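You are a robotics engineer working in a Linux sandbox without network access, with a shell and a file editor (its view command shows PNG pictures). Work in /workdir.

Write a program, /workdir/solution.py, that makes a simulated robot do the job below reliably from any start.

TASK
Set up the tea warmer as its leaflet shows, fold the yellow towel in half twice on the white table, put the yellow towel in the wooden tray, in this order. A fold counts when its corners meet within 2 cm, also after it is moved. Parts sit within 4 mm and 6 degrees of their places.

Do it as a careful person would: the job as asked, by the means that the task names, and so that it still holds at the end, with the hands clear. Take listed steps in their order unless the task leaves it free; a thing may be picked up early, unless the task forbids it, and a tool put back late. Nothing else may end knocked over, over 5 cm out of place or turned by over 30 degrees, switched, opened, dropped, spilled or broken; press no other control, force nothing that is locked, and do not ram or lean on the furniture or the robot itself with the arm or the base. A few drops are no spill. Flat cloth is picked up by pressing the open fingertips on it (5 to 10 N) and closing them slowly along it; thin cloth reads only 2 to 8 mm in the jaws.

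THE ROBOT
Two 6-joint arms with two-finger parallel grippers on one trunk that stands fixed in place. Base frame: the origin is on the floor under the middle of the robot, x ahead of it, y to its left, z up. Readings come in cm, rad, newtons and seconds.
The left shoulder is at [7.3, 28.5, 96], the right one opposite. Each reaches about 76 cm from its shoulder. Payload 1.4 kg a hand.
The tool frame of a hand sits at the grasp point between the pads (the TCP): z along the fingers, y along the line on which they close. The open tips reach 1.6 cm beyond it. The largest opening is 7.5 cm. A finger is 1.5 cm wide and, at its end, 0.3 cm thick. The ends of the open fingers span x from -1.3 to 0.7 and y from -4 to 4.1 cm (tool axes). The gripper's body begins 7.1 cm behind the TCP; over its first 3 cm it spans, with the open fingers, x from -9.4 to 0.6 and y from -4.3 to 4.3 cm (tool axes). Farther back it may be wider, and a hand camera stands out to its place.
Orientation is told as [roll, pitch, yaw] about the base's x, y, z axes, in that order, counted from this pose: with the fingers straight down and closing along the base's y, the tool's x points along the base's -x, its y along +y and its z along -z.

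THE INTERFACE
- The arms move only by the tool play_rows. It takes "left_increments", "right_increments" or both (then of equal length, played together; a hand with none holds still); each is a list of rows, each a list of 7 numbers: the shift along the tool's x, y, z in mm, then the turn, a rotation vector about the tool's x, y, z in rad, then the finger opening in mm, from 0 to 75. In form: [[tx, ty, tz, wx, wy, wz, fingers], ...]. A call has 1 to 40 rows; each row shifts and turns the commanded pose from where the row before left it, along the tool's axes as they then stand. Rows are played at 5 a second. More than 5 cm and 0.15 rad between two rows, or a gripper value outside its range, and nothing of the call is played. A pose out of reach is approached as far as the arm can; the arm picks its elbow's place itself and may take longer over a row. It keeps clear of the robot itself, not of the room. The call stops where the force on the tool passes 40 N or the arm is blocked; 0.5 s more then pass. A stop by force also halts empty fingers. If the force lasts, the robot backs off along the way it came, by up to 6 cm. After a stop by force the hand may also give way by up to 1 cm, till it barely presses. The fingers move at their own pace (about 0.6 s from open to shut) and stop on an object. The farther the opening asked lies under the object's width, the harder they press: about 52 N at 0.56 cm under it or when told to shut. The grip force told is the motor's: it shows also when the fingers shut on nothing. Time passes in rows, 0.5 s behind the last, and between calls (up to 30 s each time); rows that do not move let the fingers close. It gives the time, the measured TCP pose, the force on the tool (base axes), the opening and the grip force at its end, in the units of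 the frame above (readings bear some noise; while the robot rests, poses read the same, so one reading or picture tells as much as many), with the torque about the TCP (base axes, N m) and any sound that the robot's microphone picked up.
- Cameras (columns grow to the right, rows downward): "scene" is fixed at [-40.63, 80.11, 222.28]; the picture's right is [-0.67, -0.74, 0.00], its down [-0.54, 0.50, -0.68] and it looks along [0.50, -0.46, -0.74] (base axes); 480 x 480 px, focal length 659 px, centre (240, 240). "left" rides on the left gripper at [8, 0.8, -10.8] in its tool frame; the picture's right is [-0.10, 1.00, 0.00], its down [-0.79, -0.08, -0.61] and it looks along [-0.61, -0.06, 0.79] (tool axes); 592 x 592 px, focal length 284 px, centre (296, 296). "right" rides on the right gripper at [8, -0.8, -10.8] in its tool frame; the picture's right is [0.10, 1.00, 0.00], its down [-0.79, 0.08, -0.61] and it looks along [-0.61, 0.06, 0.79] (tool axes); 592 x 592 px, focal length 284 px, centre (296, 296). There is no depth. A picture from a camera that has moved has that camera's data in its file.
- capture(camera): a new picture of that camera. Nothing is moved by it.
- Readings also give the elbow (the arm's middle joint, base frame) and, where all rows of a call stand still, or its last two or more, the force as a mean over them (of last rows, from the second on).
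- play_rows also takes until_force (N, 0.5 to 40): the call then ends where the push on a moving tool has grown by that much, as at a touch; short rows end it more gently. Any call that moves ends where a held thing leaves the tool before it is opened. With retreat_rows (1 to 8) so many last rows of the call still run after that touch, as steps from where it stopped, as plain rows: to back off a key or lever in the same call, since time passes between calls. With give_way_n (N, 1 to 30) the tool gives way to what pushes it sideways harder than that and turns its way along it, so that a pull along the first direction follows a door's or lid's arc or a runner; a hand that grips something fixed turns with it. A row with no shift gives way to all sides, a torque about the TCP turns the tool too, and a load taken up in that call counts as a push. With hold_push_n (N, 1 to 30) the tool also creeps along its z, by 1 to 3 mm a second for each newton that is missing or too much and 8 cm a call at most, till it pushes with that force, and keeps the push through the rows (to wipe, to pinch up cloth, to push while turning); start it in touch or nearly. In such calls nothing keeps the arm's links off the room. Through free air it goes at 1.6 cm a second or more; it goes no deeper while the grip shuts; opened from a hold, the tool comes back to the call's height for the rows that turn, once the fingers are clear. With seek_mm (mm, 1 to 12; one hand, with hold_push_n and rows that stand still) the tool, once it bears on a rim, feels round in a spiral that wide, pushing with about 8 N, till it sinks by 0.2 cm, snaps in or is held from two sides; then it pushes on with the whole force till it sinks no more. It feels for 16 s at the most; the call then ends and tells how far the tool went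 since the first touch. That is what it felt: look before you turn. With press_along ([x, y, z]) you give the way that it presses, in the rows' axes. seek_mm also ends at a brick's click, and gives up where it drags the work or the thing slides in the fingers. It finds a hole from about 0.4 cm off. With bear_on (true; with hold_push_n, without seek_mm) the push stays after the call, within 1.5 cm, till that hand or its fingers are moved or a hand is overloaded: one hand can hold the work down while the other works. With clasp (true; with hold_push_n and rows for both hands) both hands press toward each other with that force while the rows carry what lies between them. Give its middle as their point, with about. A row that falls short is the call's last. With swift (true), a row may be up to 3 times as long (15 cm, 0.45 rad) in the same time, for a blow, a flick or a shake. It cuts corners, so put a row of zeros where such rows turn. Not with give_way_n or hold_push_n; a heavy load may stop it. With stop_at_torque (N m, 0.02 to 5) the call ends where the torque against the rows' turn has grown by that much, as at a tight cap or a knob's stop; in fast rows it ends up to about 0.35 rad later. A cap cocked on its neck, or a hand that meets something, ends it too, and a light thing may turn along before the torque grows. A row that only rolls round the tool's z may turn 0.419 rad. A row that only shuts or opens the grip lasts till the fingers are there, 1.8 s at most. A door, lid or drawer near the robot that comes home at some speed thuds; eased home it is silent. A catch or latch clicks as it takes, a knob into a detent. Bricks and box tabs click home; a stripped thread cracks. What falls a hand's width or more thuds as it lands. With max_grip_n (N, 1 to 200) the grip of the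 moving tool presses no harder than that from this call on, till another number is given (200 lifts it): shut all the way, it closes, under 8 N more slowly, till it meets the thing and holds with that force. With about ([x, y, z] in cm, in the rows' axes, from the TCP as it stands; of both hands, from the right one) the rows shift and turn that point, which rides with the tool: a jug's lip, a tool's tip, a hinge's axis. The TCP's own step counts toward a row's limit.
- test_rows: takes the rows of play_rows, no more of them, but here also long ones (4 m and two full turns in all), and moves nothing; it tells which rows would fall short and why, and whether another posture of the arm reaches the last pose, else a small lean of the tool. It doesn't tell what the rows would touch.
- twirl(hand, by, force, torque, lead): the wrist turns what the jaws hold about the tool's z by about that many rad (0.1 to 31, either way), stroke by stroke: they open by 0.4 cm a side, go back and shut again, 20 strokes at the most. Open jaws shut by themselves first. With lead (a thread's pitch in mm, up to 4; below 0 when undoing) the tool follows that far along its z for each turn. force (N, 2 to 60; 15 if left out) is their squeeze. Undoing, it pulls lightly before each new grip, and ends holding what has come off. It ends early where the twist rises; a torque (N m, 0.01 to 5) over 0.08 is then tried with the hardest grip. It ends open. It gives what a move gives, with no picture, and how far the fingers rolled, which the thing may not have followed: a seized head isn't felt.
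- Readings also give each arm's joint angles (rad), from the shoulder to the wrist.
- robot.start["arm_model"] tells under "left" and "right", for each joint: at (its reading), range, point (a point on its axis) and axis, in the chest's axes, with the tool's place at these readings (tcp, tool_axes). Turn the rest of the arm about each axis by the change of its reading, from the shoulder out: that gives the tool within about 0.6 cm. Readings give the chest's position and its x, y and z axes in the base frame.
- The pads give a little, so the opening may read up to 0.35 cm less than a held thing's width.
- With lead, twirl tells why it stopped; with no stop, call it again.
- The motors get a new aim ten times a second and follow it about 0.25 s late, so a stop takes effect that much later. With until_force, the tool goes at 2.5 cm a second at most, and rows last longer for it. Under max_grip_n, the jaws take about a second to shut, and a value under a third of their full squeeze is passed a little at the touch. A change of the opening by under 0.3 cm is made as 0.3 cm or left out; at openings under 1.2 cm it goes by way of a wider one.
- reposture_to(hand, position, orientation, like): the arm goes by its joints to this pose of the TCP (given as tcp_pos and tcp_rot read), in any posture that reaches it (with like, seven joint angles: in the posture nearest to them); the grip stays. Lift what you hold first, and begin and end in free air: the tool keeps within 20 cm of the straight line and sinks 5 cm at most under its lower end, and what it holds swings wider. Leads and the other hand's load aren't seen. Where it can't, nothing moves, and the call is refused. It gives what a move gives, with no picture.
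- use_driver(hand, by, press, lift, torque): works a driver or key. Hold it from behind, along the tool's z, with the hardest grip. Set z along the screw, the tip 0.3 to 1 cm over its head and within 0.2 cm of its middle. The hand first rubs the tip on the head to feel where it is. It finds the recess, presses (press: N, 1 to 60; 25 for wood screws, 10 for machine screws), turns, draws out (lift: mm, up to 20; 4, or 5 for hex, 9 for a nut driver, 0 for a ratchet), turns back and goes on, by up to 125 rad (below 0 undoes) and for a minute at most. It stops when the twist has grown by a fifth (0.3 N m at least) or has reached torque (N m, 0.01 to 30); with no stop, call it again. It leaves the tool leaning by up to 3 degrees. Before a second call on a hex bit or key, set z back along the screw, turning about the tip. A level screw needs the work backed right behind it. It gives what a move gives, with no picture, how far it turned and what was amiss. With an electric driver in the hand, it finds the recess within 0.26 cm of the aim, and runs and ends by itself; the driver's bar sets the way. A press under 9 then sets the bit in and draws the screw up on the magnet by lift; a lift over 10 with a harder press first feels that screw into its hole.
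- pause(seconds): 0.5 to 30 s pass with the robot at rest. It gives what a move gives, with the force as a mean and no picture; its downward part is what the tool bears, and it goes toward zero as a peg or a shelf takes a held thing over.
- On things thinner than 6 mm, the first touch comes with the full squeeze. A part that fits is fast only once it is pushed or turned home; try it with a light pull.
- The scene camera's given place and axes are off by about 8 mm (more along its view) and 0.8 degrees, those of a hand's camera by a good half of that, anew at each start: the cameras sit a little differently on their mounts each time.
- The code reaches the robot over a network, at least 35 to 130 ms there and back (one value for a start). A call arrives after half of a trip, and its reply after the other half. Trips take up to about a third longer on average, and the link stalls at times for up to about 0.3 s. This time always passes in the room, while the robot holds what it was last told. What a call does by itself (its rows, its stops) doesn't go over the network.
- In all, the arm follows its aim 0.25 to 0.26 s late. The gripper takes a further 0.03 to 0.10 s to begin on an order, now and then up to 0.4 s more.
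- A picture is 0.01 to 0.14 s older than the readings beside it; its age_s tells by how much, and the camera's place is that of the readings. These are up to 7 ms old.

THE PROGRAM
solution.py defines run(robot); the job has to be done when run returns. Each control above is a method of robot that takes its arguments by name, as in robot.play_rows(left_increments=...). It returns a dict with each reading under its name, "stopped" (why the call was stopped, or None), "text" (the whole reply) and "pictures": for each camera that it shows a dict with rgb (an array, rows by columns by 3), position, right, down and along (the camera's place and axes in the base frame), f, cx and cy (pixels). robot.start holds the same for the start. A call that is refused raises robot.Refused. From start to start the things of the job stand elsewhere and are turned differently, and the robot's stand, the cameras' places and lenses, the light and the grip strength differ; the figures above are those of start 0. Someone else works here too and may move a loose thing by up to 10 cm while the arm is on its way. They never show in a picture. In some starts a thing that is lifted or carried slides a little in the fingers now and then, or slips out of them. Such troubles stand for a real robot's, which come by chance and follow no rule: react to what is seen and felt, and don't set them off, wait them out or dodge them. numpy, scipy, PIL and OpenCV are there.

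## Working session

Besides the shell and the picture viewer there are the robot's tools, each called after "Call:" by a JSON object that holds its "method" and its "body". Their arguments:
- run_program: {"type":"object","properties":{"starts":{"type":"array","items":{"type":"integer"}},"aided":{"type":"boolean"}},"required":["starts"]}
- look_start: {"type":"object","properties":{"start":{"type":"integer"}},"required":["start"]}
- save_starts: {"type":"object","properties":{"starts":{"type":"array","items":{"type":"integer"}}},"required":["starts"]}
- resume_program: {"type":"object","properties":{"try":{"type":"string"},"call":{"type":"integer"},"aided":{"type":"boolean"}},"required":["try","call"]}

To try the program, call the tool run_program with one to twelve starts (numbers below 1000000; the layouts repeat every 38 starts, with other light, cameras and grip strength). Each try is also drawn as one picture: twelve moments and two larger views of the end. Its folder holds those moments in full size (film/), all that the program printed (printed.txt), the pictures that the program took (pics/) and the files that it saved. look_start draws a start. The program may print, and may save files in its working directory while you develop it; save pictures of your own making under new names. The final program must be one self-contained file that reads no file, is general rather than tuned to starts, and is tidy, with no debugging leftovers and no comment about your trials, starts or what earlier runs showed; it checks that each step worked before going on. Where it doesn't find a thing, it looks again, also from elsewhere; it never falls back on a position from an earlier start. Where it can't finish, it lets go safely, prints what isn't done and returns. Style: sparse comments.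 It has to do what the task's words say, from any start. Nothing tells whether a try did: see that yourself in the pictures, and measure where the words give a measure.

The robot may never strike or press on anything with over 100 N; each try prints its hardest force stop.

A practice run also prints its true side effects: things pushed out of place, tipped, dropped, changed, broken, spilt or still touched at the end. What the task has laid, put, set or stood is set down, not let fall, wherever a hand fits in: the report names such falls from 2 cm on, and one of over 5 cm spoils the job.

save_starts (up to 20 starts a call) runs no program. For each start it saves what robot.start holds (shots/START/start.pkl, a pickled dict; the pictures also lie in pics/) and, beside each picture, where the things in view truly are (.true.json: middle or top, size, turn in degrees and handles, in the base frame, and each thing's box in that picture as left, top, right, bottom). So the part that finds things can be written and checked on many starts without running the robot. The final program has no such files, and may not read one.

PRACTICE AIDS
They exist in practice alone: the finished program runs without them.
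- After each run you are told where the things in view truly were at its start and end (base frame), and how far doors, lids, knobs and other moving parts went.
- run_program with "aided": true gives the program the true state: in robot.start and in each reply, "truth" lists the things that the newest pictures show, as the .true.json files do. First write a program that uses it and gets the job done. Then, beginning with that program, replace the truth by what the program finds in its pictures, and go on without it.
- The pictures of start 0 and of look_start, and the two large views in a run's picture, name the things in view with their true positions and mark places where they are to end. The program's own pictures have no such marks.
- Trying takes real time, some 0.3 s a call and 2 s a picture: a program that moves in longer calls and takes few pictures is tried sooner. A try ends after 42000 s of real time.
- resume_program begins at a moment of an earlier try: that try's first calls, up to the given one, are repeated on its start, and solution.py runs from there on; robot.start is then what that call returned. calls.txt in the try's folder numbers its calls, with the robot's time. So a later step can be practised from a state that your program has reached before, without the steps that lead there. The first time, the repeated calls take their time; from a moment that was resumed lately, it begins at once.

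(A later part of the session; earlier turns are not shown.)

```bash
cd /workdir && sed -n 305,372p src/g_towel.py; cat src/h_run.py; cat tools/build.sh; cat dev/x20.py; cat dev/x22.py
```

```text
        before = {arm: self.seat(arm, offsets[arm], bearing - 90 * arm.sign) for arm in arms}
        self.slide_jaws(arms, NARROW)
        slips = {arm: self.lopsided(arm, *before[arm]) for arm in arms}
        self.ease(arms, CLEAR)
        if max(map(abs, slips.values())) < 0.7:
            self.slide_jaws(arms, 0.0)
            self.carry({arm: [raised(arm.pose, 2)] for arm in arms}, 1.0)
            misfits = [self.uneven(arm, self.sheet.place(offsets[arm]) - self.sheet.middle) for arm in arms]
            C = truth_of(self)[0]  # dev
            log('RESULT held', [arm.width for arm in arms], 'seen', np.round(misfits, 1), 'true', np.round([2 * tip_of(arms[0])[0] - C[0, 0] - C[3, 0], 2 * tip_of(arms[1])[0] - C[1, 0] - C[2, 0]], 1), 'span', (C[[3, 2], 0] - C[[0, 1], 0]).round(1), 'y', (C[[0, 1], 1] - C[[3, 2], 1]).round(1))
            if max(misfits) < 1.0 and min(arm.width for arm in arms) > 0.12 and not debug_again(self):
                return True
            self.carry({arm: [raised(arm.pose, -1.5)] for arm in arms}, 1.0)
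        self.slide_jaws(arms, WIDE, 1)
        for arm in arms:
            self.roll[arm] += 0.3 * slips[arm]
            self.worker.lift(arm, 6)
        return False

    def uneven(self, arm, outward):
        """How much farther the gathered towel reaches on one side of the fingers than on the other."""
        plan, tip = self.plan(arm, self.worker.picture(arm), 0.15, MAP_ORIGIN[0]), tip_of(arm)[:2]
        outward, length = unit(outward), self.size[0] / 2 - 2.5
        near, far = (plan.edge(tip - 1.5 * outward + length * way, way, span=4.5) for way in np.outer((1, -1), arm.sign * leftward(outward)))
        log('RESULT ends', near, far)
        ends = [2 * end for end in (near, far) if end is not None]  # one may be hidden, or hang over the table's edge
        return min(map(abs, ends + ([near - far] if len(ends) == 2 else [])), default=0.0)

    def rim(self, x):
        """The point of the inner edge of the tray's right wall at that x, and the way into the tray."""
        inward = heading(wrap(yaw_of(self.tray.pose), 180) + 90)[:2]
        point = self.tray.pose[:2, 3] - 9.9 * inward
        return point - leftward(inward) * (x - point[0]) / inward[1], inward

    def within_both_reach(self, offsets, bearing):
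        """The farthest place for the towel's middle where both hands get at it."""
        sheet = self.sheet
        point, inward = self.rim(sheet.middle[0])
        room = (point - sheet.middle) @ inward - self.size[1] / 2
        aside = room - np.clip(0.6 + room / 2, 1.2, 2.2)  # toward the tray, away from the dish
        for pull in np.arange(0, 9.5, 0.5):
            goal = sheet.middle + [-pull, aside]
            poses = [self.hand_at(arm, goal + offsets[arm], z, bearing - 90 * arm.sign) for arm in offsets for z in (0, 5)]
            if self.world.clearance(poses, 5.0).min() > 1.3 and min(-T[2, 2] for T in poses) > 0.88:
                break
        return goal

    def measure(self):
        """Surveys the spread towel; where it seems to have got shorter, it is smoothed out first."""
        for _ in range(4):
            self.sheet = Sheet(self.survey(), self.corners, 0.15)
            if self.size is None:
                self.brink, self.size = self.corners[:2, 0].min() - 4, sides(self.corners)
            if sides(self.corners)[0] > self.size[0] - 0.8:
                return
            self.smooth_out()
            self.corners = self.sheet.place(self.sheet.outline)
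        raise Failed('the towel does not lie flat')

    def lift_by_middle(self, inset=2.0, askew=12):
        """Brings the towel within reach of both hands, which then take it at the middle of its sides."""
        for _ in range(6):
            try:
                if self.sheet is None:
                    self.find()
                    self.measure()
                side = (self.sheet.outline[0] + self.sheet.outline[3]) / 2
                offsets = {arm: arm.sign * (side - inset * unit(side)) - [0.1, 0.5] for arm in self.worker.arms}


# ---------------------------------------------------------------- the job

def run(robot):
    worker = Worker(robot)
    tea, towel = TeaWarmer(worker), Towel(worker)
    steps = [('set up the tea warmer', tea.set_up), ('fold the towel in half', towel.first_fold),
             ('fold it in half again', towel.second_fold), ('put the towel in the tray', towel.into_tray),
             ('make sure that the tea warmer still stands', tea.check)]
    try:
        for arm in worker.arms:
            worker.calibrate(arm)
        worker.park(worker.left)
        while steps:
            steps[0][1]()
            debug_step(worker, tea, towel, len(steps))
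            steps.pop(0)
    except Exception as trouble:
        log(traceback.format_exc())
        print('Stopped: %s. Not done: %s.' % (trouble, '; '.join(name for name, _ in steps)))
    worker.withdraw()
#!/bin/sh
cd /workdir; x=$1; shift; cat src/*.py dev/rec.py dev/lab.py dev/$x.py > solution.py; for l in "$@"; do echo "$l" >> solution.py; done; python -m py_compile solution.py
_run = run
def run(robot):
    _run(Rec(robot))
import functools
_run = run
def run(robot):
    s = which(robot); log('RESULT params', s, P.get(s))
    for name, k in P.get(s, {}).items():
        if name == 'again': TRIALS.append({})
        else: setattr(Towel, name, functools.partialmethod(getattr(Towel, name), **k))
    _run(Rec(robot))
P = {}
```

```bash
cd /workdir && cat src/e_tea.py
```

```text
# ---------------------------------------------------------------- the tea warmer

# In the leaflet's order: what a part goes on and how high over that; the gripped width, the fingertips' height on the
# part and their distance from its axis; spare opening, grip force and the hand's best lean.
Step = namedtuple('Step', 'base seat width tip back spare force lean')
STEPS = {
    'tealight': Step('warmer', 0.6, 3.8, 0.65, 0.0, 1.4, 14, 15),
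    'grate': Step('warmer', 4.2, 4.64, 0.25, 0.0, 1.2, 35, 15),
    'teapot': Step('warmer', 5.38, 1.2, 5.5, 6.1, 2.0, 200, 28),
    'ginger': Step('teapot', 0.5, 2.14, 0.8, 0.0, 1.4, 10, 18),
    'infuser': Step('teapot', 3.0, 6.4, 5.25, 0.0, 1.1, 20, 15),
    'ball': Step('infuser', 0.15, 3.2, 1.05, 0.0, 1.3, 7, 18),
    'lid': Step('infuser', 5.2, 2.24, 2.5, 0.0, 1.6, 25, 15),
}
CONTENTS = ('ginger', 'ball')
# How far the soft arm shifts a part, outward and to the left, as its seat takes the load, and again as the fingers open.
CREEP = {'teapot': (0.075, -0.05, 0.0), 'infuser': (-0.06, 0.0, 0.0)}
SEARCH_POSES = [(36, -36, 99, 0, 15), (28, -42, 97, -10, 5), (30, -22, 96, 15, 8), (44, -46, 96, -20, 25),
                (27, -58, 96, -25, 5), (44, -22, 96, 20, 25), (24, -28, 95, 0, 0), (28, -6, 95, 30, 8),
                (42, -60, 94, -35, 25), (42, -6, 94, 35, 25)]
FINGERTIP = np.array([0.65, 0.0, 1.57])
FREE_YAWS = np.arange(-90.0, 91, 10)
QUARTERS = np.array([-90.0, 0, 90])


def grip_pose(origin, step, yaw, lean):
    tip = origin + UP * step.tip - heading(yaw) * (step.back + max(0.15, 0.65 * (1 - lean / 35)))
    return aim(tip - aim(0, yaw, lean)[:3, :3] @ FINGERTIP, yaw, lean)


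def upright(p, yaw):
    return pose(p, turn(UP * np.radians(yaw)))


class TeaWarmer:
    def __init__(self, worker):
        self.worker, self.world, self.things, self.arm = worker, worker.world, worker.things, worker.right
        self.warmer = self.things['warmer']
        self.loose = [self.things[name] for name in ('teapot', 'warmer', 'grate', 'lid', 'tealight', 'ball', 'infuser', 'ginger')]
        self.placed, self.riders = [], {}

    # -- finding

    def missing(self):
        return [thing for thing in self.loose if thing.pose is None]

    def search(self, view, thing, needed):
        far = 72 if self.warmer.pose is None else min(72, self.warmer.pose[0, 3] + 13)
        found = self.world.find(view, self.arm, thing, (18, -78), (far, 14), TABLE + 0.3 * (thing.name == 'ball'), needed)
        if found and thing is self.warmer:
            for rider, T in self.riders.items():
                self.world.put(rider, thing.pose @ T, ON_TABLE, self.arm)
            self.riders = {}
        return found

    def look(self, *watched):
        """Takes a picture; loose parts that are no longer where they were are searched for anew."""
        view = self.worker.look(self.arm, *watched)
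        for thing in self.loose:
            former = thing.pose
            doubtful = thing in view.lost and thing.holder is None and (thing in watched or view.sizes[thing] > 40)
            if doubtful and thing is self.warmer:
                if any(view.met.get(rider, 0) > 0.65 for rider in self.placed):
                    continue
                base = upright(former[:3, 3], wrap(yaw_of(former) + 45, 90) - 45)
                self.riders = {rider: inv(base) @ rider.pose for rider in self.placed if rider.pose is not None}
                for rider in self.riders:
                    rider.pose = None
            urgent = former is None or thing in (*watched, self.warmer)
            if (doubtful or former is None) and not self.search(view, thing, 0.42 if urgent else 0.7) and not urgent:
                thing.pose = former
            if doubtful:  # dev
                log('   LOST', thing.name, former[:2, 3], None if thing.pose is None else thing.pose[:2, 3])
        ball, dish = self.things['ball'], self.things['dish']
        if ball.pose is not None and ball.holder is None and (dish.pose is None or norm((ball.pose - dish.pose)[:2, 3]) < 2):
            dish.pose = pose(np.r_[ball.pose[:2, 3], TABLE])
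        return view

    def survey(self, least=0):
        for count, (x, y, z, yaw, lean) in enumerate(SEARCH_POSES * 2):
            if count >= least and not self.missing():
                return
            self.worker.travel(self.arm, aim((x, y, z - 4 * (count >= len(SEARCH_POSES))), yaw, lean))
            self.look()
        if self.missing():
            raise Failed('cannot find the ' + ', '.join(thing.name for thing in self.missing()))

    def study(self, thing, yaws):
        """Close views that settle how a part is turned."""
        for yaw in yaws:
            self.survey()
            self.worker.travel(self.arm, self.worker.viewpoint(self.arm, thing.pose[:3, 3] + 5 * UP, 22 if thing is self.warmer else 26, yaw))
            view = self.look(thing)
            if thing.pose is not None:
                others = [T for T in self.world.turns(view, self.arm, thing) if abs(wrap(yaw_of(T) - yaw_of(thing.pose), thing.symmetry)) > 3]
                if others:
                    self.world.best_of(view, self.arm, thing, others, keep=True)
                log('   study', thing.name, round(yaw_of(thing.pose), 1), [round(yaw_of(T), 1) for T in others])

    # -- planning

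    def goal(self, thing):
        """The part's seat, as near to the warmer's axis as its play there allows."""
        step = STEPS[thing.name]
        base = self.things[step.base].pose[:3, 3]
        return base + np.clip(self.warmer.pose[:3, 3] - base, -0.1, 0.1) * [1, 1, 0] + UP * step.seat

    def creep(self, thing):
        return turn(UP * np.radians(self.arm.bearing(self.warmer.pose[:3, 3]))) @ CREEP.get(thing.name, np.zeros(3))

    def offset(self, thing):
        """From its place: x, y, z, turn and tilt."""
        turned = wrap(yaw_of(thing.place) - yaw_of(self.warmer.pose), 90) if thing.symmetry else 0.0
        return np.r_[thing.place[:3, 3] - self.goal(thing), turned, tilt_of(thing.place)]

    def merits(self, thing, at, yaws, lean, spare, skip):
        """How good each yaw of the hand is for holding the part there; negative where it would touch or not reach."""
        arm, step = self.arm, STEPS[thing.name]
        poses = [grip_pose(at, step, yaw, lean) for yaw in yaws]
        room = np.minimum(arm.room(poses), arm.room([raised(T, 5) for T in poses]) + 0.03)
        clear = np.min([self.world.clearance([raised(T, h) for T in poses], step.width + spare, skip) for h in (0, 2, 4)], axis=0)
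        return (1 + np.minimum(clear, 1.5) + 8 * np.minimum(clear - 0.5, 0) + 4 * np.minimum(room, 0.2) - 20 * (room < 0.03)
                - abs(yaws - arm.bearing(at) / 2) / 150 - abs(lean - step.lean) / 60 + 3 * np.minimum(arm.body_room(poses) - 1, 0))

    def grips(self, thing):
        """Merit, yaw and lean of the ways to pick the part, best first."""
        step, own = STEPS[thing.name], yaw_of(thing.pose)
        yaws = {'grate': wrap(own + 45, 90) + QUARTERS, 'teapot': wrap(np.array([own + 180]))}.get(thing.name, FREE_YAWS)
        leans = range(20, 41, 5) if step.back else range(-10, 46, 5)
        return sorted(((merit, yaw, lean) for lean in leans for yaw, merit in
                       zip(yaws, self.merits(thing, thing.pose[:3, 3], yaws, lean, step.spare, [thing]))), reverse=True)

    def access(self, pot, yaw):
        """The merit of picking the worst placed of the remaining parts once the pot stands on the warmer."""
        actual, pot.pose = pot.pose, upright(self.goal(pot), yaw)
        near = [thing for thing in self.loose if thing not in (pot, self.warmer) and norm((thing.pose - pot.pose)[:2, 3]) < 18]
        merit = min([self.grips(thing)[0][0] for thing in near] + [2.5])
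        pot.pose = actual
        return merit

    def plan(self, thing):
        """Chooses the hand's yaw for picking, its yaw for placing and its lean."""
        step, base_yaw, own_yaw = STEPS[thing.name], yaw_of(self.warmer.pose), yaw_of(thing.pose)
        at = self.goal(thing) + UP * 4 * (thing.name in CONTENTS)
        plans, known, access = [], {}, {}
        for merit, yaw, lean in self.grips(thing)[:50]:
            yaws = wrap(yaw + base_yaw - own_yaw, 90) + QUARTERS if thing.symmetry else FREE_YAWS
            if (lean, round(yaws[0])) not in known:
                known[lean, round(yaws[0])] = self.merits(thing, at, yaws, lean, 0.6, [thing, self.warmer, *self.placed])
            total = np.minimum(merit, known[lean, round(yaws[0])])
            total += (total > 0) * (merit + known[lean, round(yaws[0])] - abs(yaws - yaw) / 300)
            for i in np.flatnonzero(total > 0) if step.back else ():
                if i not in access:
                    access[i] = self.access(thing, yaws[i] + 180)
                total[i] += 3 * max(access[i], 0) + 0.4 * (yaws[i] > 0)
            plans.append((total.max(), yaw, yaws[total.argmax()], lean))
        for merit, yaw, place_yaw, lean in sorted(plans, reverse=True):
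            log('   plan', thing.name, round(merit, 2), np.array([yaw, place_yaw, lean]), access or '')
            if merit > 0 and self.worker.reaches(self.arm, grip_pose(thing.pose[:3, 3], step, yaw, lean)):
                return yaw, place_yaw, lean
        raise Failed('no room to grip the ' + thing.name)

    # -- handling

    def pick(self, thing, yaw, lean):
        """Grips and lifts the part; false if it has moved away or was missed."""
        worker, arm, step = self.worker, self.arm, STEPS[thing.name]
        planned = thing.pose
        arm.opening = min(7.5, step.width + step.spare)

        def target(height):
            turned = wrap(yaw_of(thing.pose) - yaw_of(planned)) if thing.symmetry else 0
            return raised(grip_pose(thing.pose[:3, 3], step, yaw + turned, lean), height)

        worker.travel(arm, arm.within_reach([target(6)])[0])
        for height in (2.5, 0.9, 0.0, None):
            self.look(thing)
            if self.missing() or norm((thing.pose - planned)[:3, 3]) > 1.0 or height is None and arm.pose[2, 3] > target(0.6)[2, 3]:
                worker.lift(arm, 4)
                return False
            if height is not None:
                worker.move(arm, target(height), 1.0)
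            if not height:
                worker.settle(arm, target(0), 0.25)
        log('   at grip', gap(arm.pose, target(0))[:3])
        worker.jaws(arm, 0, 0, 0, max_grip_n=step.force)
        log('   gripped', arm.width)
        if abs(arm.width - step.width + 0.1) > (0.7 if thing.name in CONTENTS else 0.45):
            worker.jaws(arm, min(7.5, step.width + step.spare))
            worker.lift(arm, 4)
            return False
        arm.held, arm.thing = arm.width, thing
        self.world.hold(thing, arm)
        thing.pose = shifted(thing.pose, [0, -apply(thing.pose, (step.back, 0, step.tip))[1], 0])
        self.look(thing)
        arm.load, arm.load_at = 0.35 * (thing.name == 'teapot'), apply(thing.pose, 4 * UP)
        up = arm.within_reach([raised(arm.pose, 2.0)])[0]
        for _ in range(3 if arm.load else 1):
            worker.move(arm, up, 0.6)
        return True

    def hand_for(self, thing, yaw, height):
        """The tool pose that holds the part level, that high over its place."""
        place, tool = thing.place, self.arm.pose
        level = turn(np.cross(place[:3, 2], UP)) if thing.name not in CONTENTS else np.eye(3)
        swing = yaw - hand_yaw(tool)
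        if thing.symmetry:
            swing += wrap(yaw_of(self.warmer.pose) - yaw_of(place) - swing, 90)
        R = turn(UP * np.radians(swing)) @ level @ tool[:3, :3]
        return pose(self.goal(thing) - 2 * self.creep(thing) + UP * height - R @ thing.pose[:3, 3], R)

    def watch(self, thing):
        """Looks at the held part and at what it goes on."""
        self.look(thing, self.things[STEPS[thing.name].base])
        if self.warmer.pose is None:
            raise Moved
        return self.offset(thing)

    def align(self, thing, yaw, height):
        self.worker.move(self.arm, self.hand_for(thing, yaw, height + 0.7), 1.0)
        for _ in range(5):
            offset = self.watch(thing)
            log('   hover', offset)
            fine = 0.25 if thing.name in CONTENTS else 0.1
            if norm((offset[:3] + 2 * self.creep(thing))[:2]) < fine and abs(offset[3]) < 0.8 and offset[2] < height + 0.25:
                return
            self.worker.settle(self.arm, self.hand_for(thing, yaw, height), 0.8 * fine, 0.25, 3)

    def put_down(self, thing, yaw):
        worker, arm, step = self.worker, self.arm, STEPS[thing.name]
        entry = max(0.0, self.things[step.base].height - step.seat)
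        opening = min(7.5, step.width + 0.6)
        self.look(thing)
        self.survey()
        worker.travel(arm, arm.within_reach([self.hand_for(thing, yaw, entry + 2)])[0])
        self.watch(thing)
        for _ in range(4):
            hover = 0.8 if thing.name == 'tealight' else entry + 0.4
            self.align(thing, yaw, hover)
            heights = np.arange(0, 7, 0.1)
            seated = self.hand_for(thing, yaw, 0)
            room = self.world.clearance([raised(seated, h) for h in heights], opening, [thing], fingers=FINGER[::3])
            drop = max(heights[room < (0.25 if thing.name in CONTENTS else 0.08)] + 0.1, default=0.0)
            for height in np.linspace(drop or -0.1, hover, int((hover - drop) / 2) + 2)[-2::-1]:
                stopped = worker.move(arm, self.hand_for(thing, yaw, height), 0.3, until_force=7)
                offset = self.watch(thing)
                if stopped:
                    break
            if (drop + 0.4 if drop else 0.2) < offset[2] < drop + 1.0:
                worker.move(arm, self.hand_for(thing, yaw, drop + 0.15 if drop else -0.15), 0.2, until_force=7)
                offset = self.watch(thing)
            log('   down', offset, 'drop', drop, stopped)
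            if offset[2] < drop + (0.75 if drop else 0.22) and (drop or norm((offset[:3] + self.creep(thing))[:2]) < 0.22):
                break
        rest = upright(np.r_[thing.place[:2, 3], self.goal(thing)[2]], yaw_of(thing.place))
        worker.jaws(arm, opening, opening)
        arm.load = 0.0
        self.world.put(thing, rest, (0.2, 0.2, 0.2, 0.03, 0.03, 0.02), arm)
        if thing.name in CONTENTS:
            worker.jaws(arm, opening, 1.5)
            thing.pose = None
        self.loose.remove(thing)
        self.placed.append(thing)
        worker.lift(arm, max(entry - drop, 0) + 4, 1.0)

    def deliver(self, thing, yaw):
        """Puts the held part in its place, or else brings it back."""
        source, trouble = self.arm.pose, Failed('cannot keep track of the warmer')
        for _ in range(3):
            try:
                return self.put_down(thing, yaw)
            except Moved:
                log('! warmer moved')
                continue
            except Failed as error:
                trouble = error
                break
        self.worker.travel(self.arm, source)
        raise trouble

    def sits(self, thing, yaws=(None, 0, -30)):
        slant = 5
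        if thing.name == 'lid':  # it stands out from the pot only when seen from the side
            self.things['infuser'].covered, yaws, slant = True, (0, -30, 30), 38
        for yaw in yaws:
            if yaw is not None:
                self.survey()
                self.worker.travel(self.arm, self.worker.viewpoint(self.arm, thing.pose[:3, 3] + UP * thing.height, 18, yaw, slant))
            if self.look(thing).met.get(thing, 0) > 0.55 and not self.missing():
                offset = self.offset(thing)
                log('   PLACED', thing.name, offset)
                across = 0.28 if thing is self.placed[-1] is self.things['teapot'] else 0.6  # seats centre the other parts
                return norm(offset[:2]) < across and abs(offset[2]) < 0.35 and abs(offset[3]) < 4 and offset[4] < 4.5
            log('! unseen', thing.name)
        thing.pose, self.things['infuser'].covered = None, False
        return False

    def place(self, thing):
        for _ in range(6):
            self.survey()
            if thing.name == 'teapot':
                self.study(thing, (0,))
                self.survey()
            self.things['infuser'].fixed = thing.name == 'lid'  # the lid will hide most of it
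            yaw, place_yaw, lean = self.plan(thing)
            try:
                if not self.pick(thing, yaw, lean):
                    continue
                self.deliver(thing, place_yaw)
            except Slipped:
                log('   SLIPPED', thing.name, self.offset(thing))
                fell_in = thing.name in CONTENTS and self.warmer.pose is not None and norm(self.offset(thing)[:2]) < 1.2
                self.arm.held, self.arm.thing, self.arm.load, thing.pose, thing.holder = None, None, 0.0, None, None
                self.worker.lift(self.arm, 7)
                if not fell_in:
                    continue
                self.loose.remove(thing)
                self.placed.append(thing)
            if thing.name in CONTENTS:
                if self.sits(self.things[STEPS[thing.name].base]):
                    return
                raise Failed('the %s has shifted' % STEPS[thing.name].base)
            if self.sits(thing):
                return
            log('! not seated', thing.name)
            self.placed.remove(thing)
            self.loose.append(thing)
        raise Failed('the %s is not in its place' % thing.name)

    def set_up(self):
        self.survey(3)
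        self.study(self.warmer, (-30, 30))
        for name in STEPS:
            log('== step', name)
            self.place(self.things[name])
            log_truth(self.worker.robot, self.worker)
        for thing in self.placed + [self.warmer]:
            thing.fixed = True
        self.worker.park(self.arm)

    def check(self):
        self.arm.opening = 7.5
        for name in ('teapot', 'lid'):
            if not self.sits(self.things[name], (0, -30, 30)):
                raise Failed('the %s has shifted' % name)
```

```bash
cd /workdir && cat src/d_motion.py src/a_core.py
```

```text
# ---------------------------------------------------------------- moving and looking

class Worker:
    def __init__(self, robot):
        self.robot = robot
        self.left, self.right = self.arms = [Arm(robot.start, side) for side in ('left', 'right')]
        self.world = World(self.arms)
        self.things = self.world.things

    def play(self, rows, **options):
        reply = self.robot.play_rows(**{arm.side + '_increments': r for arm, r in rows.items()}, **options)
        for arm in self.arms:
            before = arm.q
            arm.read(reply)
            if arm in rows:
                self.world.arm_moved(arm, before)
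        stopped = reply['stopped'] or ('short' if len(rows) > 1 and 'out of reach' in reply['text'] else None)
        if any(arm.held and (arm.width < 0.7 * arm.held or 'left the tool' in (stopped or '')) for arm in self.arms):
            raise Slipped
        return stopped

    def follow(self, paths, speed=4.0, **options):
        """Moves each arm through its list of poses, all in step. Gives the reason if the move was stopped."""
        paths = {arm: arm.commands(path) for arm, path in paths.items()}
        lengths = [[max(norm(g[:3]) / speed, norm(g[3:]) / min(0.12, 0.05 * speed)) for g in map(gap, [arm.reading] + path, path)]
                   for arm, path in paths.items()]
        counts = np.max(lengths, axis=0).astype(int) + 1
        rows = {arm: rows_between(arm.reading, path, [arm.opening] * len(path), counts) for arm, path in paths.items()}
        for first in range(0, counts.sum(), 40):
            stopped = self.play({arm: r[first:first + 40] for arm, r in rows.items()}, **options)
            if stopped:
                return stopped
        return None

    def reaches(self, arm, T):
        rows = rows_between(arm.reading, arm.commands([raised(T, 3), raised(T, -0.3)]), [arm.opening] * 2, [1, 1])
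        return 'row 2' not in self.robot.test_rows(**{arm.side + '_increments': rows})['text']

    def move(self, arm, T, speed=2.0, **options):
        return self.follow({arm: [T]}, speed, **options)

    def settle(self, arm, T, across=0.15, height=0.15, tries=4):
        """Trims the tool onto T. The last stretch always leads down, so that the joints' friction acts the same way."""
        for _ in range(tries):
            miss = gap(arm.pose, T)
            if norm(miss[:2]) < across and abs(miss[2]) < height and norm(miss[3:]) < 0.015:
                return
            bob = miss[2] > -0.5 and (miss[2] > height or norm(miss[:2]) > 0.25)
            self.follow({arm: [raised(T, 0.9), T] if bob else [T]}, 0.6)

    def lift(self, arm, height, speed=1.5):
        self.move(arm, arm.within_reach([raised(arm.pose, height)])[0], speed)

    def jaws(self, arm, *openings, **options):
        arm.opening, arm.held, arm.thing = openings[-1], None, None
        return self.play({arm: [[0, 0, 0, 0, 0, 0, float(10 * w)] for w in openings]}, **options)

    def travel(self, arm, T):
        """Goes up, across and down to T, no higher than needed to pass the parts."""
        start, opening, held = arm.pose, max(arm.opening, arm.width), arm.thing
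        for height in max(start[2, 3], T[2, 3]) + np.arange(0, 24, 1.5):
            over = [raised(start, height - start[2, 3]), raised(T, height - T[2, 3])]
            across = arm.within_reach(over[:1] + between(*over))
            if self.world.clearance(across, opening, held=held).min() > (2.4 if arm.load else 1.7):
                break
        path = across[:1] * 2 + across[2:-1:2] + across[-1:] * 2 + [T]
        self.follow({arm: path}, 2.5 if held else 4.9)
        log('   travel', arm.side, T[:3, 3], round(hand_yaw(T)), 'height', round(height, 1), 'miss', gap(arm.pose, T)[:3])

    def picture(self, arm):
        view = View(self.robot.capture(camera=arm.side)['pictures'][arm.side], arm.white)
        arm.white = view.white
        view.pose = arm.pose @ arm.mount
        return view

    def calibrate(self, arm):
        """Finds where the camera sits by the open fingers' outline, against other backgrounds if need be."""
        fits = []
        for yaw in (None, 0, -30, 30):
            if yaw is not None:
                self.park(arm, yaw)
            view = View(self.robot.capture(camera=arm.side)['pictures'][arm.side], None)
            fits.append(camera_mount(view, arm.reading, arm.width))
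            log('   mount', arm.side, fits[-1][0][:3, 3], fits[-1][1])
            if fits[-1][1] > 0.85:
                break
        arm.mount, arm.white = max(fits, key=lambda fit: fit[1])[0], view.white

    def look(self, arm, *watched):
        """Fits all known parts in a new picture. Watched parts may have shifted a little."""
        world, view = self.world, self.picture(arm)
        for thing in watched:
            world.loosen(thing, 0.12 * (not thing.fixed))
        before = world.snapshot()
        met = world.fit(view, arm, world.known(), rough=True)
        if sum(met[thing] < 0.45 and len(E) > 20 for thing, E in view.edges.items()) > 1:
            log('     doubt', {t.name: round(m, 2) for t, m in met.items()})
            world.restore(before)
            world.doubt(arm)
            before = world.snapshot()
            met = world.fit(view, arm, world.known(), rough=True)
        view.edges_before = view.edges  # dev
        view.sizes = {thing: len(E) for thing, E in view.edges.items()}
        view.lost = [thing for thing in met if met[thing] < (0.6 if thing in watched else 0.45)]
        if view.lost:
            world.restore(before)
            for thing in sorted(view.lost, key=view.sizes.get, reverse=True):
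                if view.sizes[thing] < 20 or thing.fixed:
                    continue
                world.loosen(thing, 0.8)
                share = world.fit(view, arm, world.trusted(view, thing), True).get(thing, 0)
                log('     wide', thing.name, round(met[thing], 2), round(share, 2))
                if share > 0.65:
                    view.lost.remove(thing)
                    found = thing.pose
                world.restore(before)
                if thing not in view.lost:
                    thing.pose = found
                    world.loosen(thing, 0.8)
                    before = world.snapshot()
            view.lost = [thing for thing in view.lost if met[thing] < 0.45]
            met = world.fit(view, arm, world.trusted(view))
        view.met = met
        debug_look(self, arm, view)
        return view

    def easiest(self, arm, poses, cost):
        cost = np.array(cost) + 1000 * (arm.room(poses) < 0.05) + 500 * (arm.body_room(poses) < 0.8)
        order = np.argsort(cost)[:30]
        cost[order] += 300 * (self.world.clearance([poses[i] for i in order], 7.5) < 1.5)
        return poses[order[cost[order].argmin()]]

    def viewpoint(self, arm, target, distance=24.0, yaw=0.0, slant=5):
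        """A pose from which the hand's camera sees the target clear of the fingers."""
        ahead = apply(arm.mount, distance * unit(np.array([0.0, -0.5, 1.0])))
        choices = [(y, lean) for y in range(-75, 76, 15) for lean in range(-10, 46, 5)]
        poses = [aim(target - aim(0, y, lean)[:3, :3] @ ahead, y, lean) for y, lean in choices]
        return self.easiest(arm, poses, [abs(y - yaw) / 4 + abs(lean - slant) for y, lean in choices])

    def overview(self, arm, points, yaw=0.0):
        """A pose from which the hand's camera sees all the points clear of the shut fingers, closely and steeply."""
        poses, cost = [], []
        for y, lean, distance, row in product(range(-60, 31, 15), range(0, 41, 10), range(22, 50, 4), (-0.5, -0.4, -0.3)):
            R = aim(0, y, lean)[:3, :3]
            T = pose(points.mean(0) - R @ apply(arm.mount, distance * unit(np.array([0.0, row, 1.0]))), R)
            X = apply(inv(T @ arm.mount), points)
            u, v = X[:, :2].T / X[:, 2]
            if T[2, 3] > TABLE + 8 and (T @ arm.mount)[0, 3] > 17:
                poses.append(T)
                outside = max(abs(u).max() - 0.9, -0.92 - v.min(), (v - 0.6 * abs(u)).max() + 0.17)
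                cost.append(abs(y - yaw) / 4 + abs(lean - 10) / 4 + distance / 2 + (outside > 0) * (50 + 100 * outside))
        return self.easiest(arm, poses, cost)

    def park(self, arm, yaw=0):
        self.travel(arm, aim((27, arm.sign * 40, 99), yaw * arm.sign, 10))

    def withdraw(self):
        """Sets down whatever is still held, and takes the hands away."""
        for arm in self.arms:
            if arm.opening == 0 and arm.width > 0.12:
                arm.held = None
                self.move(arm, raised(arm.pose, TABLE + 2 - arm.pose[2, 3]), 0.5, until_force=7)
                self.jaws(arm, *[min(7.5, arm.width + 1.5)] * 2)
            if arm.pose[2, 3] < TABLE + 20:
                self.lift(arm, 6)
        for arm in self.arms:
            self.park(arm)
"""Sets up the tea warmer, folds the towel twice and lays it in the tray. Lengths are in cm."""
from collections import namedtuple
from itertools import product

import cv2
import numpy as np
from scipy import ndimage
from scipy.interpolate import CubicSpline
from scipy.spatial import ConvexHull, cKDTree
from scipy.spatial.transform import Rotation as Rot

TABLE = 74.0  # the world frame is tied to the table top; the hand cameras find how far off the arms read it
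UP = np.array([0.0, 0.0, 1.0])
DOWNWARD = np.diag([-1.0, 1.0, -1.0])
norm = np.linalg.norm


class Failed(Exception):
    pass


class Slipped(Exception):
    pass


class Moved(Exception):
    pass


# ---------------------------------------------------------------- poses

def pose(p, R=np.eye(3)):
    T = np.eye(4)
    T[:3, :3], T[:3, 3] = R, p
    return T


def turn(v):
    return Rot.from_rotvec(v).as_matrix()


def turn_of(R):
    return Rot.from_matrix(R).as_rotvec()


def apply(T, X):
    return np.asarray(X, float) @ T[:3, :3].T + T[:3, 3]


def inv(T):
    return pose(-T[:3, :3].T @ T[:3, 3], T[:3, :3].T)


def nudged(T, e):
    """T shifted by e[:3] and turned about its own origin by e[3:], in base axes."""
    return pose(T[:3, 3] + e[:3], turn(e[3:]) @ T[:3, :3])


def shifted(T, d):
    return pose(T[:3, 3] + d, T[:3, :3])


def gap(A, B):
    """The nudge that takes A to B."""
    return np.r_[B[:3, 3] - A[:3, 3], turn_of(B[:3, :3] @ A[:3, :3].T)]


def raised(T, dz):
    return shifted(T, UP * dz)


def between(A, B, step=2.5):
    g = gap(A, B)
    n = int(max(norm(g[:3]) / step, norm(g[3:]) / 0.2)) + 1
    return [nudged(A, g * (i + 1) / n) for i in range(n)]


def aim(p, yaw=0.0, lean=0.0, roll=0.0):
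    """Tool pose in degrees; lean tips the fingers away from the hand's camera."""
    return pose(p, Rot.from_euler('xyz', [roll, -lean, yaw], degrees=True).as_matrix() @ DOWNWARD)


def yaw_of(T):
    return np.degrees(np.arctan2(T[1, 0], T[0, 0]))


def hand_yaw(T):
    return np.degrees(np.arctan2(-T[0, 1], T[1, 1]))


def tilt_of(T):
    return np.degrees(np.arccos(min(1.0, T[2, 2])))


def wrap(angle, period=360.0):
    return (angle + period / 2) % period - period / 2


def heading(yaw):
    return np.array([np.cos(np.radians(yaw)), np.sin(np.radians(yaw)), 0.0])


def unit(v):
    return v / np.maximum(norm(v, axis=-1, keepdims=True), 1e-9)


# ---------------------------------------------------------------- arms

class Arm:
    """Kinematics of one arm, and a linear model of how far the tool lies from its reading."""

    MASSES = (1.0, 0.8, 0.4, 0.75)
    # Spread of: joint offsets, joint sag per N m, base tilt, tool offset, base shift, and what is left over at a posture.
    SPREAD = np.r_[np.radians([0.5, 1.2, 1.2, 4.5, 2.5, 3.5, 0.01, 0.1, 0.2, 0.6, 0.8, 0.1, 0.3, 0.4]),
                   [0.15] * 3, np.radians([0.7, 0.5, 0.3]), 0.25, 0.25, 0.35, [0.1] * 3, np.radians([0.25] * 3)]

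    def __init__(self, start, side):
        model = start['arm_model'][side]
        self.side = side
        self.sign = 1.0 if side == 'left' else -1.0
        self.joints = [j for j, (low, high) in enumerate(model['range']) if high > low]
        chest = pose(start['chest position'], np.array(start['chest axes']).T)
        self.at = np.array(model['at'])[self.joints]
        self.low, self.high = np.array(model['range'])[self.joints].T
        self.axes = unit(np.array(model['axis'])[self.joints]) @ chest[:3, :3].T
        self.points = apply(chest, np.array(model['point'])[self.joints])
        self.tool = chest @ pose(model['tcp'], turn(turn_of(np.array(model['tool_axes']).T)))
        self.opening, self.held, self.thing = 7.5, None, None
        self.load, self.load_at = 0.0, np.zeros(3)
        self.errors = np.zeros(len(self.SPREAD))
        self.mount = self.white = None
        self.zero = np.zeros((6, len(self.SPREAD)))  # the arm reads its place best with the hand hanging ahead of the shoulder
        self.zero[:3, :14] = self.sensitivity(self.inverse([aim((38, 30 * self.sign, 88))])[0][0])[:3, :14]
        self.read(start)

    def read(self, reply):
        side = self.side
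        self.q = np.array(reply[side + '_joint angles'])[self.joints]
        self.reading = pose(reply[side + '_tcp_pos'], Rot.from_euler('xyz', reply[side + '_tcp_rot']).as_matrix() @ DOWNWARD)
        self.force = np.array(reply[side + '_force'])
        self.width = reply[side + '_width']
        self.error_terms = self.sensitivity(self.q)

    @property
    def pose(self):
        return nudged(self.reading, self.error_terms @ self.errors)

    def persistence(self, q):
        """The share of the leftover error at the present posture that also holds at q."""
        return np.exp(-norm(q - self.q) / 0.5 - 0.02)

    def commands(self, poses):
        """The readings at which the tool truly has these poses."""
        postures = self.inverse([nudged(T, -self.error_terms @ self.errors) for T in poses])[0]
        return [nudged(T, -self.sensitivity(q) @ np.r_[self.errors[:-6], self.errors[-6:] * self.persistence(q)])
                for T, q in zip(poses, postures)]

    def room(self, poses):
        return self.inverse([nudged(T, -self.error_terms @ self.errors) for T in poses])[1]

    def body_room(self, poses):
        """How far the camera and the hand's corners stay from the robot's own platform and shoulders."""
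        marks = [(8, 0.8 * self.sign, -10.8), (0.6, 5, -8), (0.6, -5, -8)]
        X = abs(np.array([apply(nudged(T, -self.error_terms @ self.errors), marks) for T in poses]))
        platform = norm(np.maximum(X - [14.8, 44, 82.8], 0), axis=2)
        shoulder = norm(X[..., :2] - [6, 30], axis=2) - 4.4
        return (np.minimum(platform, shoulder) - [4.3, 2.7, 2.7]).min(1)

    def bearing(self, p):
        x, y = p[:2] - self.points[0, :2]
        return np.degrees(np.arctan2(y, x))

    def within_reach(self, poses, pivot=np.zeros(3)):
        """The poses, leant outward or inward as far as the arm needs."""
        poses = list(poses)
        for _ in range(10):
            leans = np.where(self.body_room(poses) < 0.3, -0.06, 0.08 * (self.room(poses) < 0.04))
            if not leans.any():
                break
            axes = [heading(self.bearing(T[:3, 3]) * (lean > 0) - 90) * lean for T, lean in zip(poses, leans)]
            poses = [nudged(T @ pose(pivot), np.r_[0, 0, 0, axis]) @ pose(-pivot) for T, axis in zip(poses, axes)]
        return poses

    def forward(self, q):
        n = len(q)
        R, t = np.tile(np.eye(3), (n, 1, 1)), np.zeros((n, 3))
        axes, points = np.zeros((n, 6, 3)), np.zeros((n, 6, 3))
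        for j, (a, p) in enumerate(zip(self.axes, self.points)):
            axes[:, j], points[:, j] = R @ a, R @ p + t
            R = R @ turn(np.outer(q[:, j] - self.at[j], a))
            t = points[:, j] - R @ p
        tcp = R @ self.tool[:3, 3] + t
        jacobian = np.concatenate([np.cross(axes, tcp[:, None] - points), axes], 2).transpose(0, 2, 1)
        return tcp, R @ self.tool[:3, :3], jacobian, axes, points

    def inverse(self, poses):
        """Joint angles for the poses, and the room (rad) left to the limits; negative when out of reach."""
        T = np.array(poses)
        offset = T[:, :2, 3] - self.points[0, :2]
        q = np.tile([0.0, 0.5, 1.4, 0.9, 1.57, 0.0], (len(T), 1))
        q[:, 0] = np.arctan2(offset[:, 1], offset[:, 0]) * self.axes[0, 2]
        weight = np.repeat([0.1, 1.0], 3)
        for _ in range(22):
            tcp, R, J = self.forward(q)[:3]
            e = np.c_[T[:, :3, 3] - tcp, turn_of(T[:, :3, :3] @ R.transpose(0, 2, 1))] * weight
            J = J * weight[:, None]
            Jt = J.transpose(0, 2, 1)
            step = np.linalg.solve(Jt @ J + 0.003 * np.eye(6), Jt @ e[..., None])[..., 0]
            step /= np.maximum(1.0, abs(step).max(1, keepdims=True) / 0.4)
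            q = np.clip(q + step, self.low - [0, 0, -0.1, 0.5, 0, 1.2], self.high + [0, 0, 0, 0.5, 0, 1.2])
        room = np.minimum(q - self.low - [0, 0, 0.2, 0, 0.3, 0], self.high - q - [0, 0, 0, 0, 0.3, 0]).min(1)
        return q, np.where(norm(e, axis=1) < 0.01, room, -1.0)

    def sensitivity(self, q):
        """Nudge of the true tool pose per unit of each error term."""
        tcp, R, J, axes, points = (v[0] for v in self.forward(q[None]))
        weights = zip(self.MASSES + (self.load,), (*points[2:5], points[5] + 4 * R[:, 2], tcp + R @ self.load_at), (2, 3, 4, 6, 6))
        torque = sum(m * 0.098 * (axes * np.cross(UP, x - points)).sum(1) * (np.arange(6) < k) for m, x, k in weights)
        tilts = np.c_[np.cross(np.eye(3)[:2], tcp - points[0]), np.eye(3)[:2]].T
        return np.c_[J, J * torque, tilts, np.kron(np.eye(2), R), np.eye(6)[:, :3], np.eye(6)] - self.zero


def rows_between(start, stops, openings, counts):
    rows = []
    for stop, opening, n in zip(stops, openings, counts):
        R, step = start[:3, :3], gap(start, stop) / n
        for _ in range(n):
            rows.append([*map(float, R.T @ step[:3] * 10), *map(float, R.T @ step[3:]), float(opening * 10)])
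            R = turn(step[3:]) @ R
        start = stop
    return rows
```

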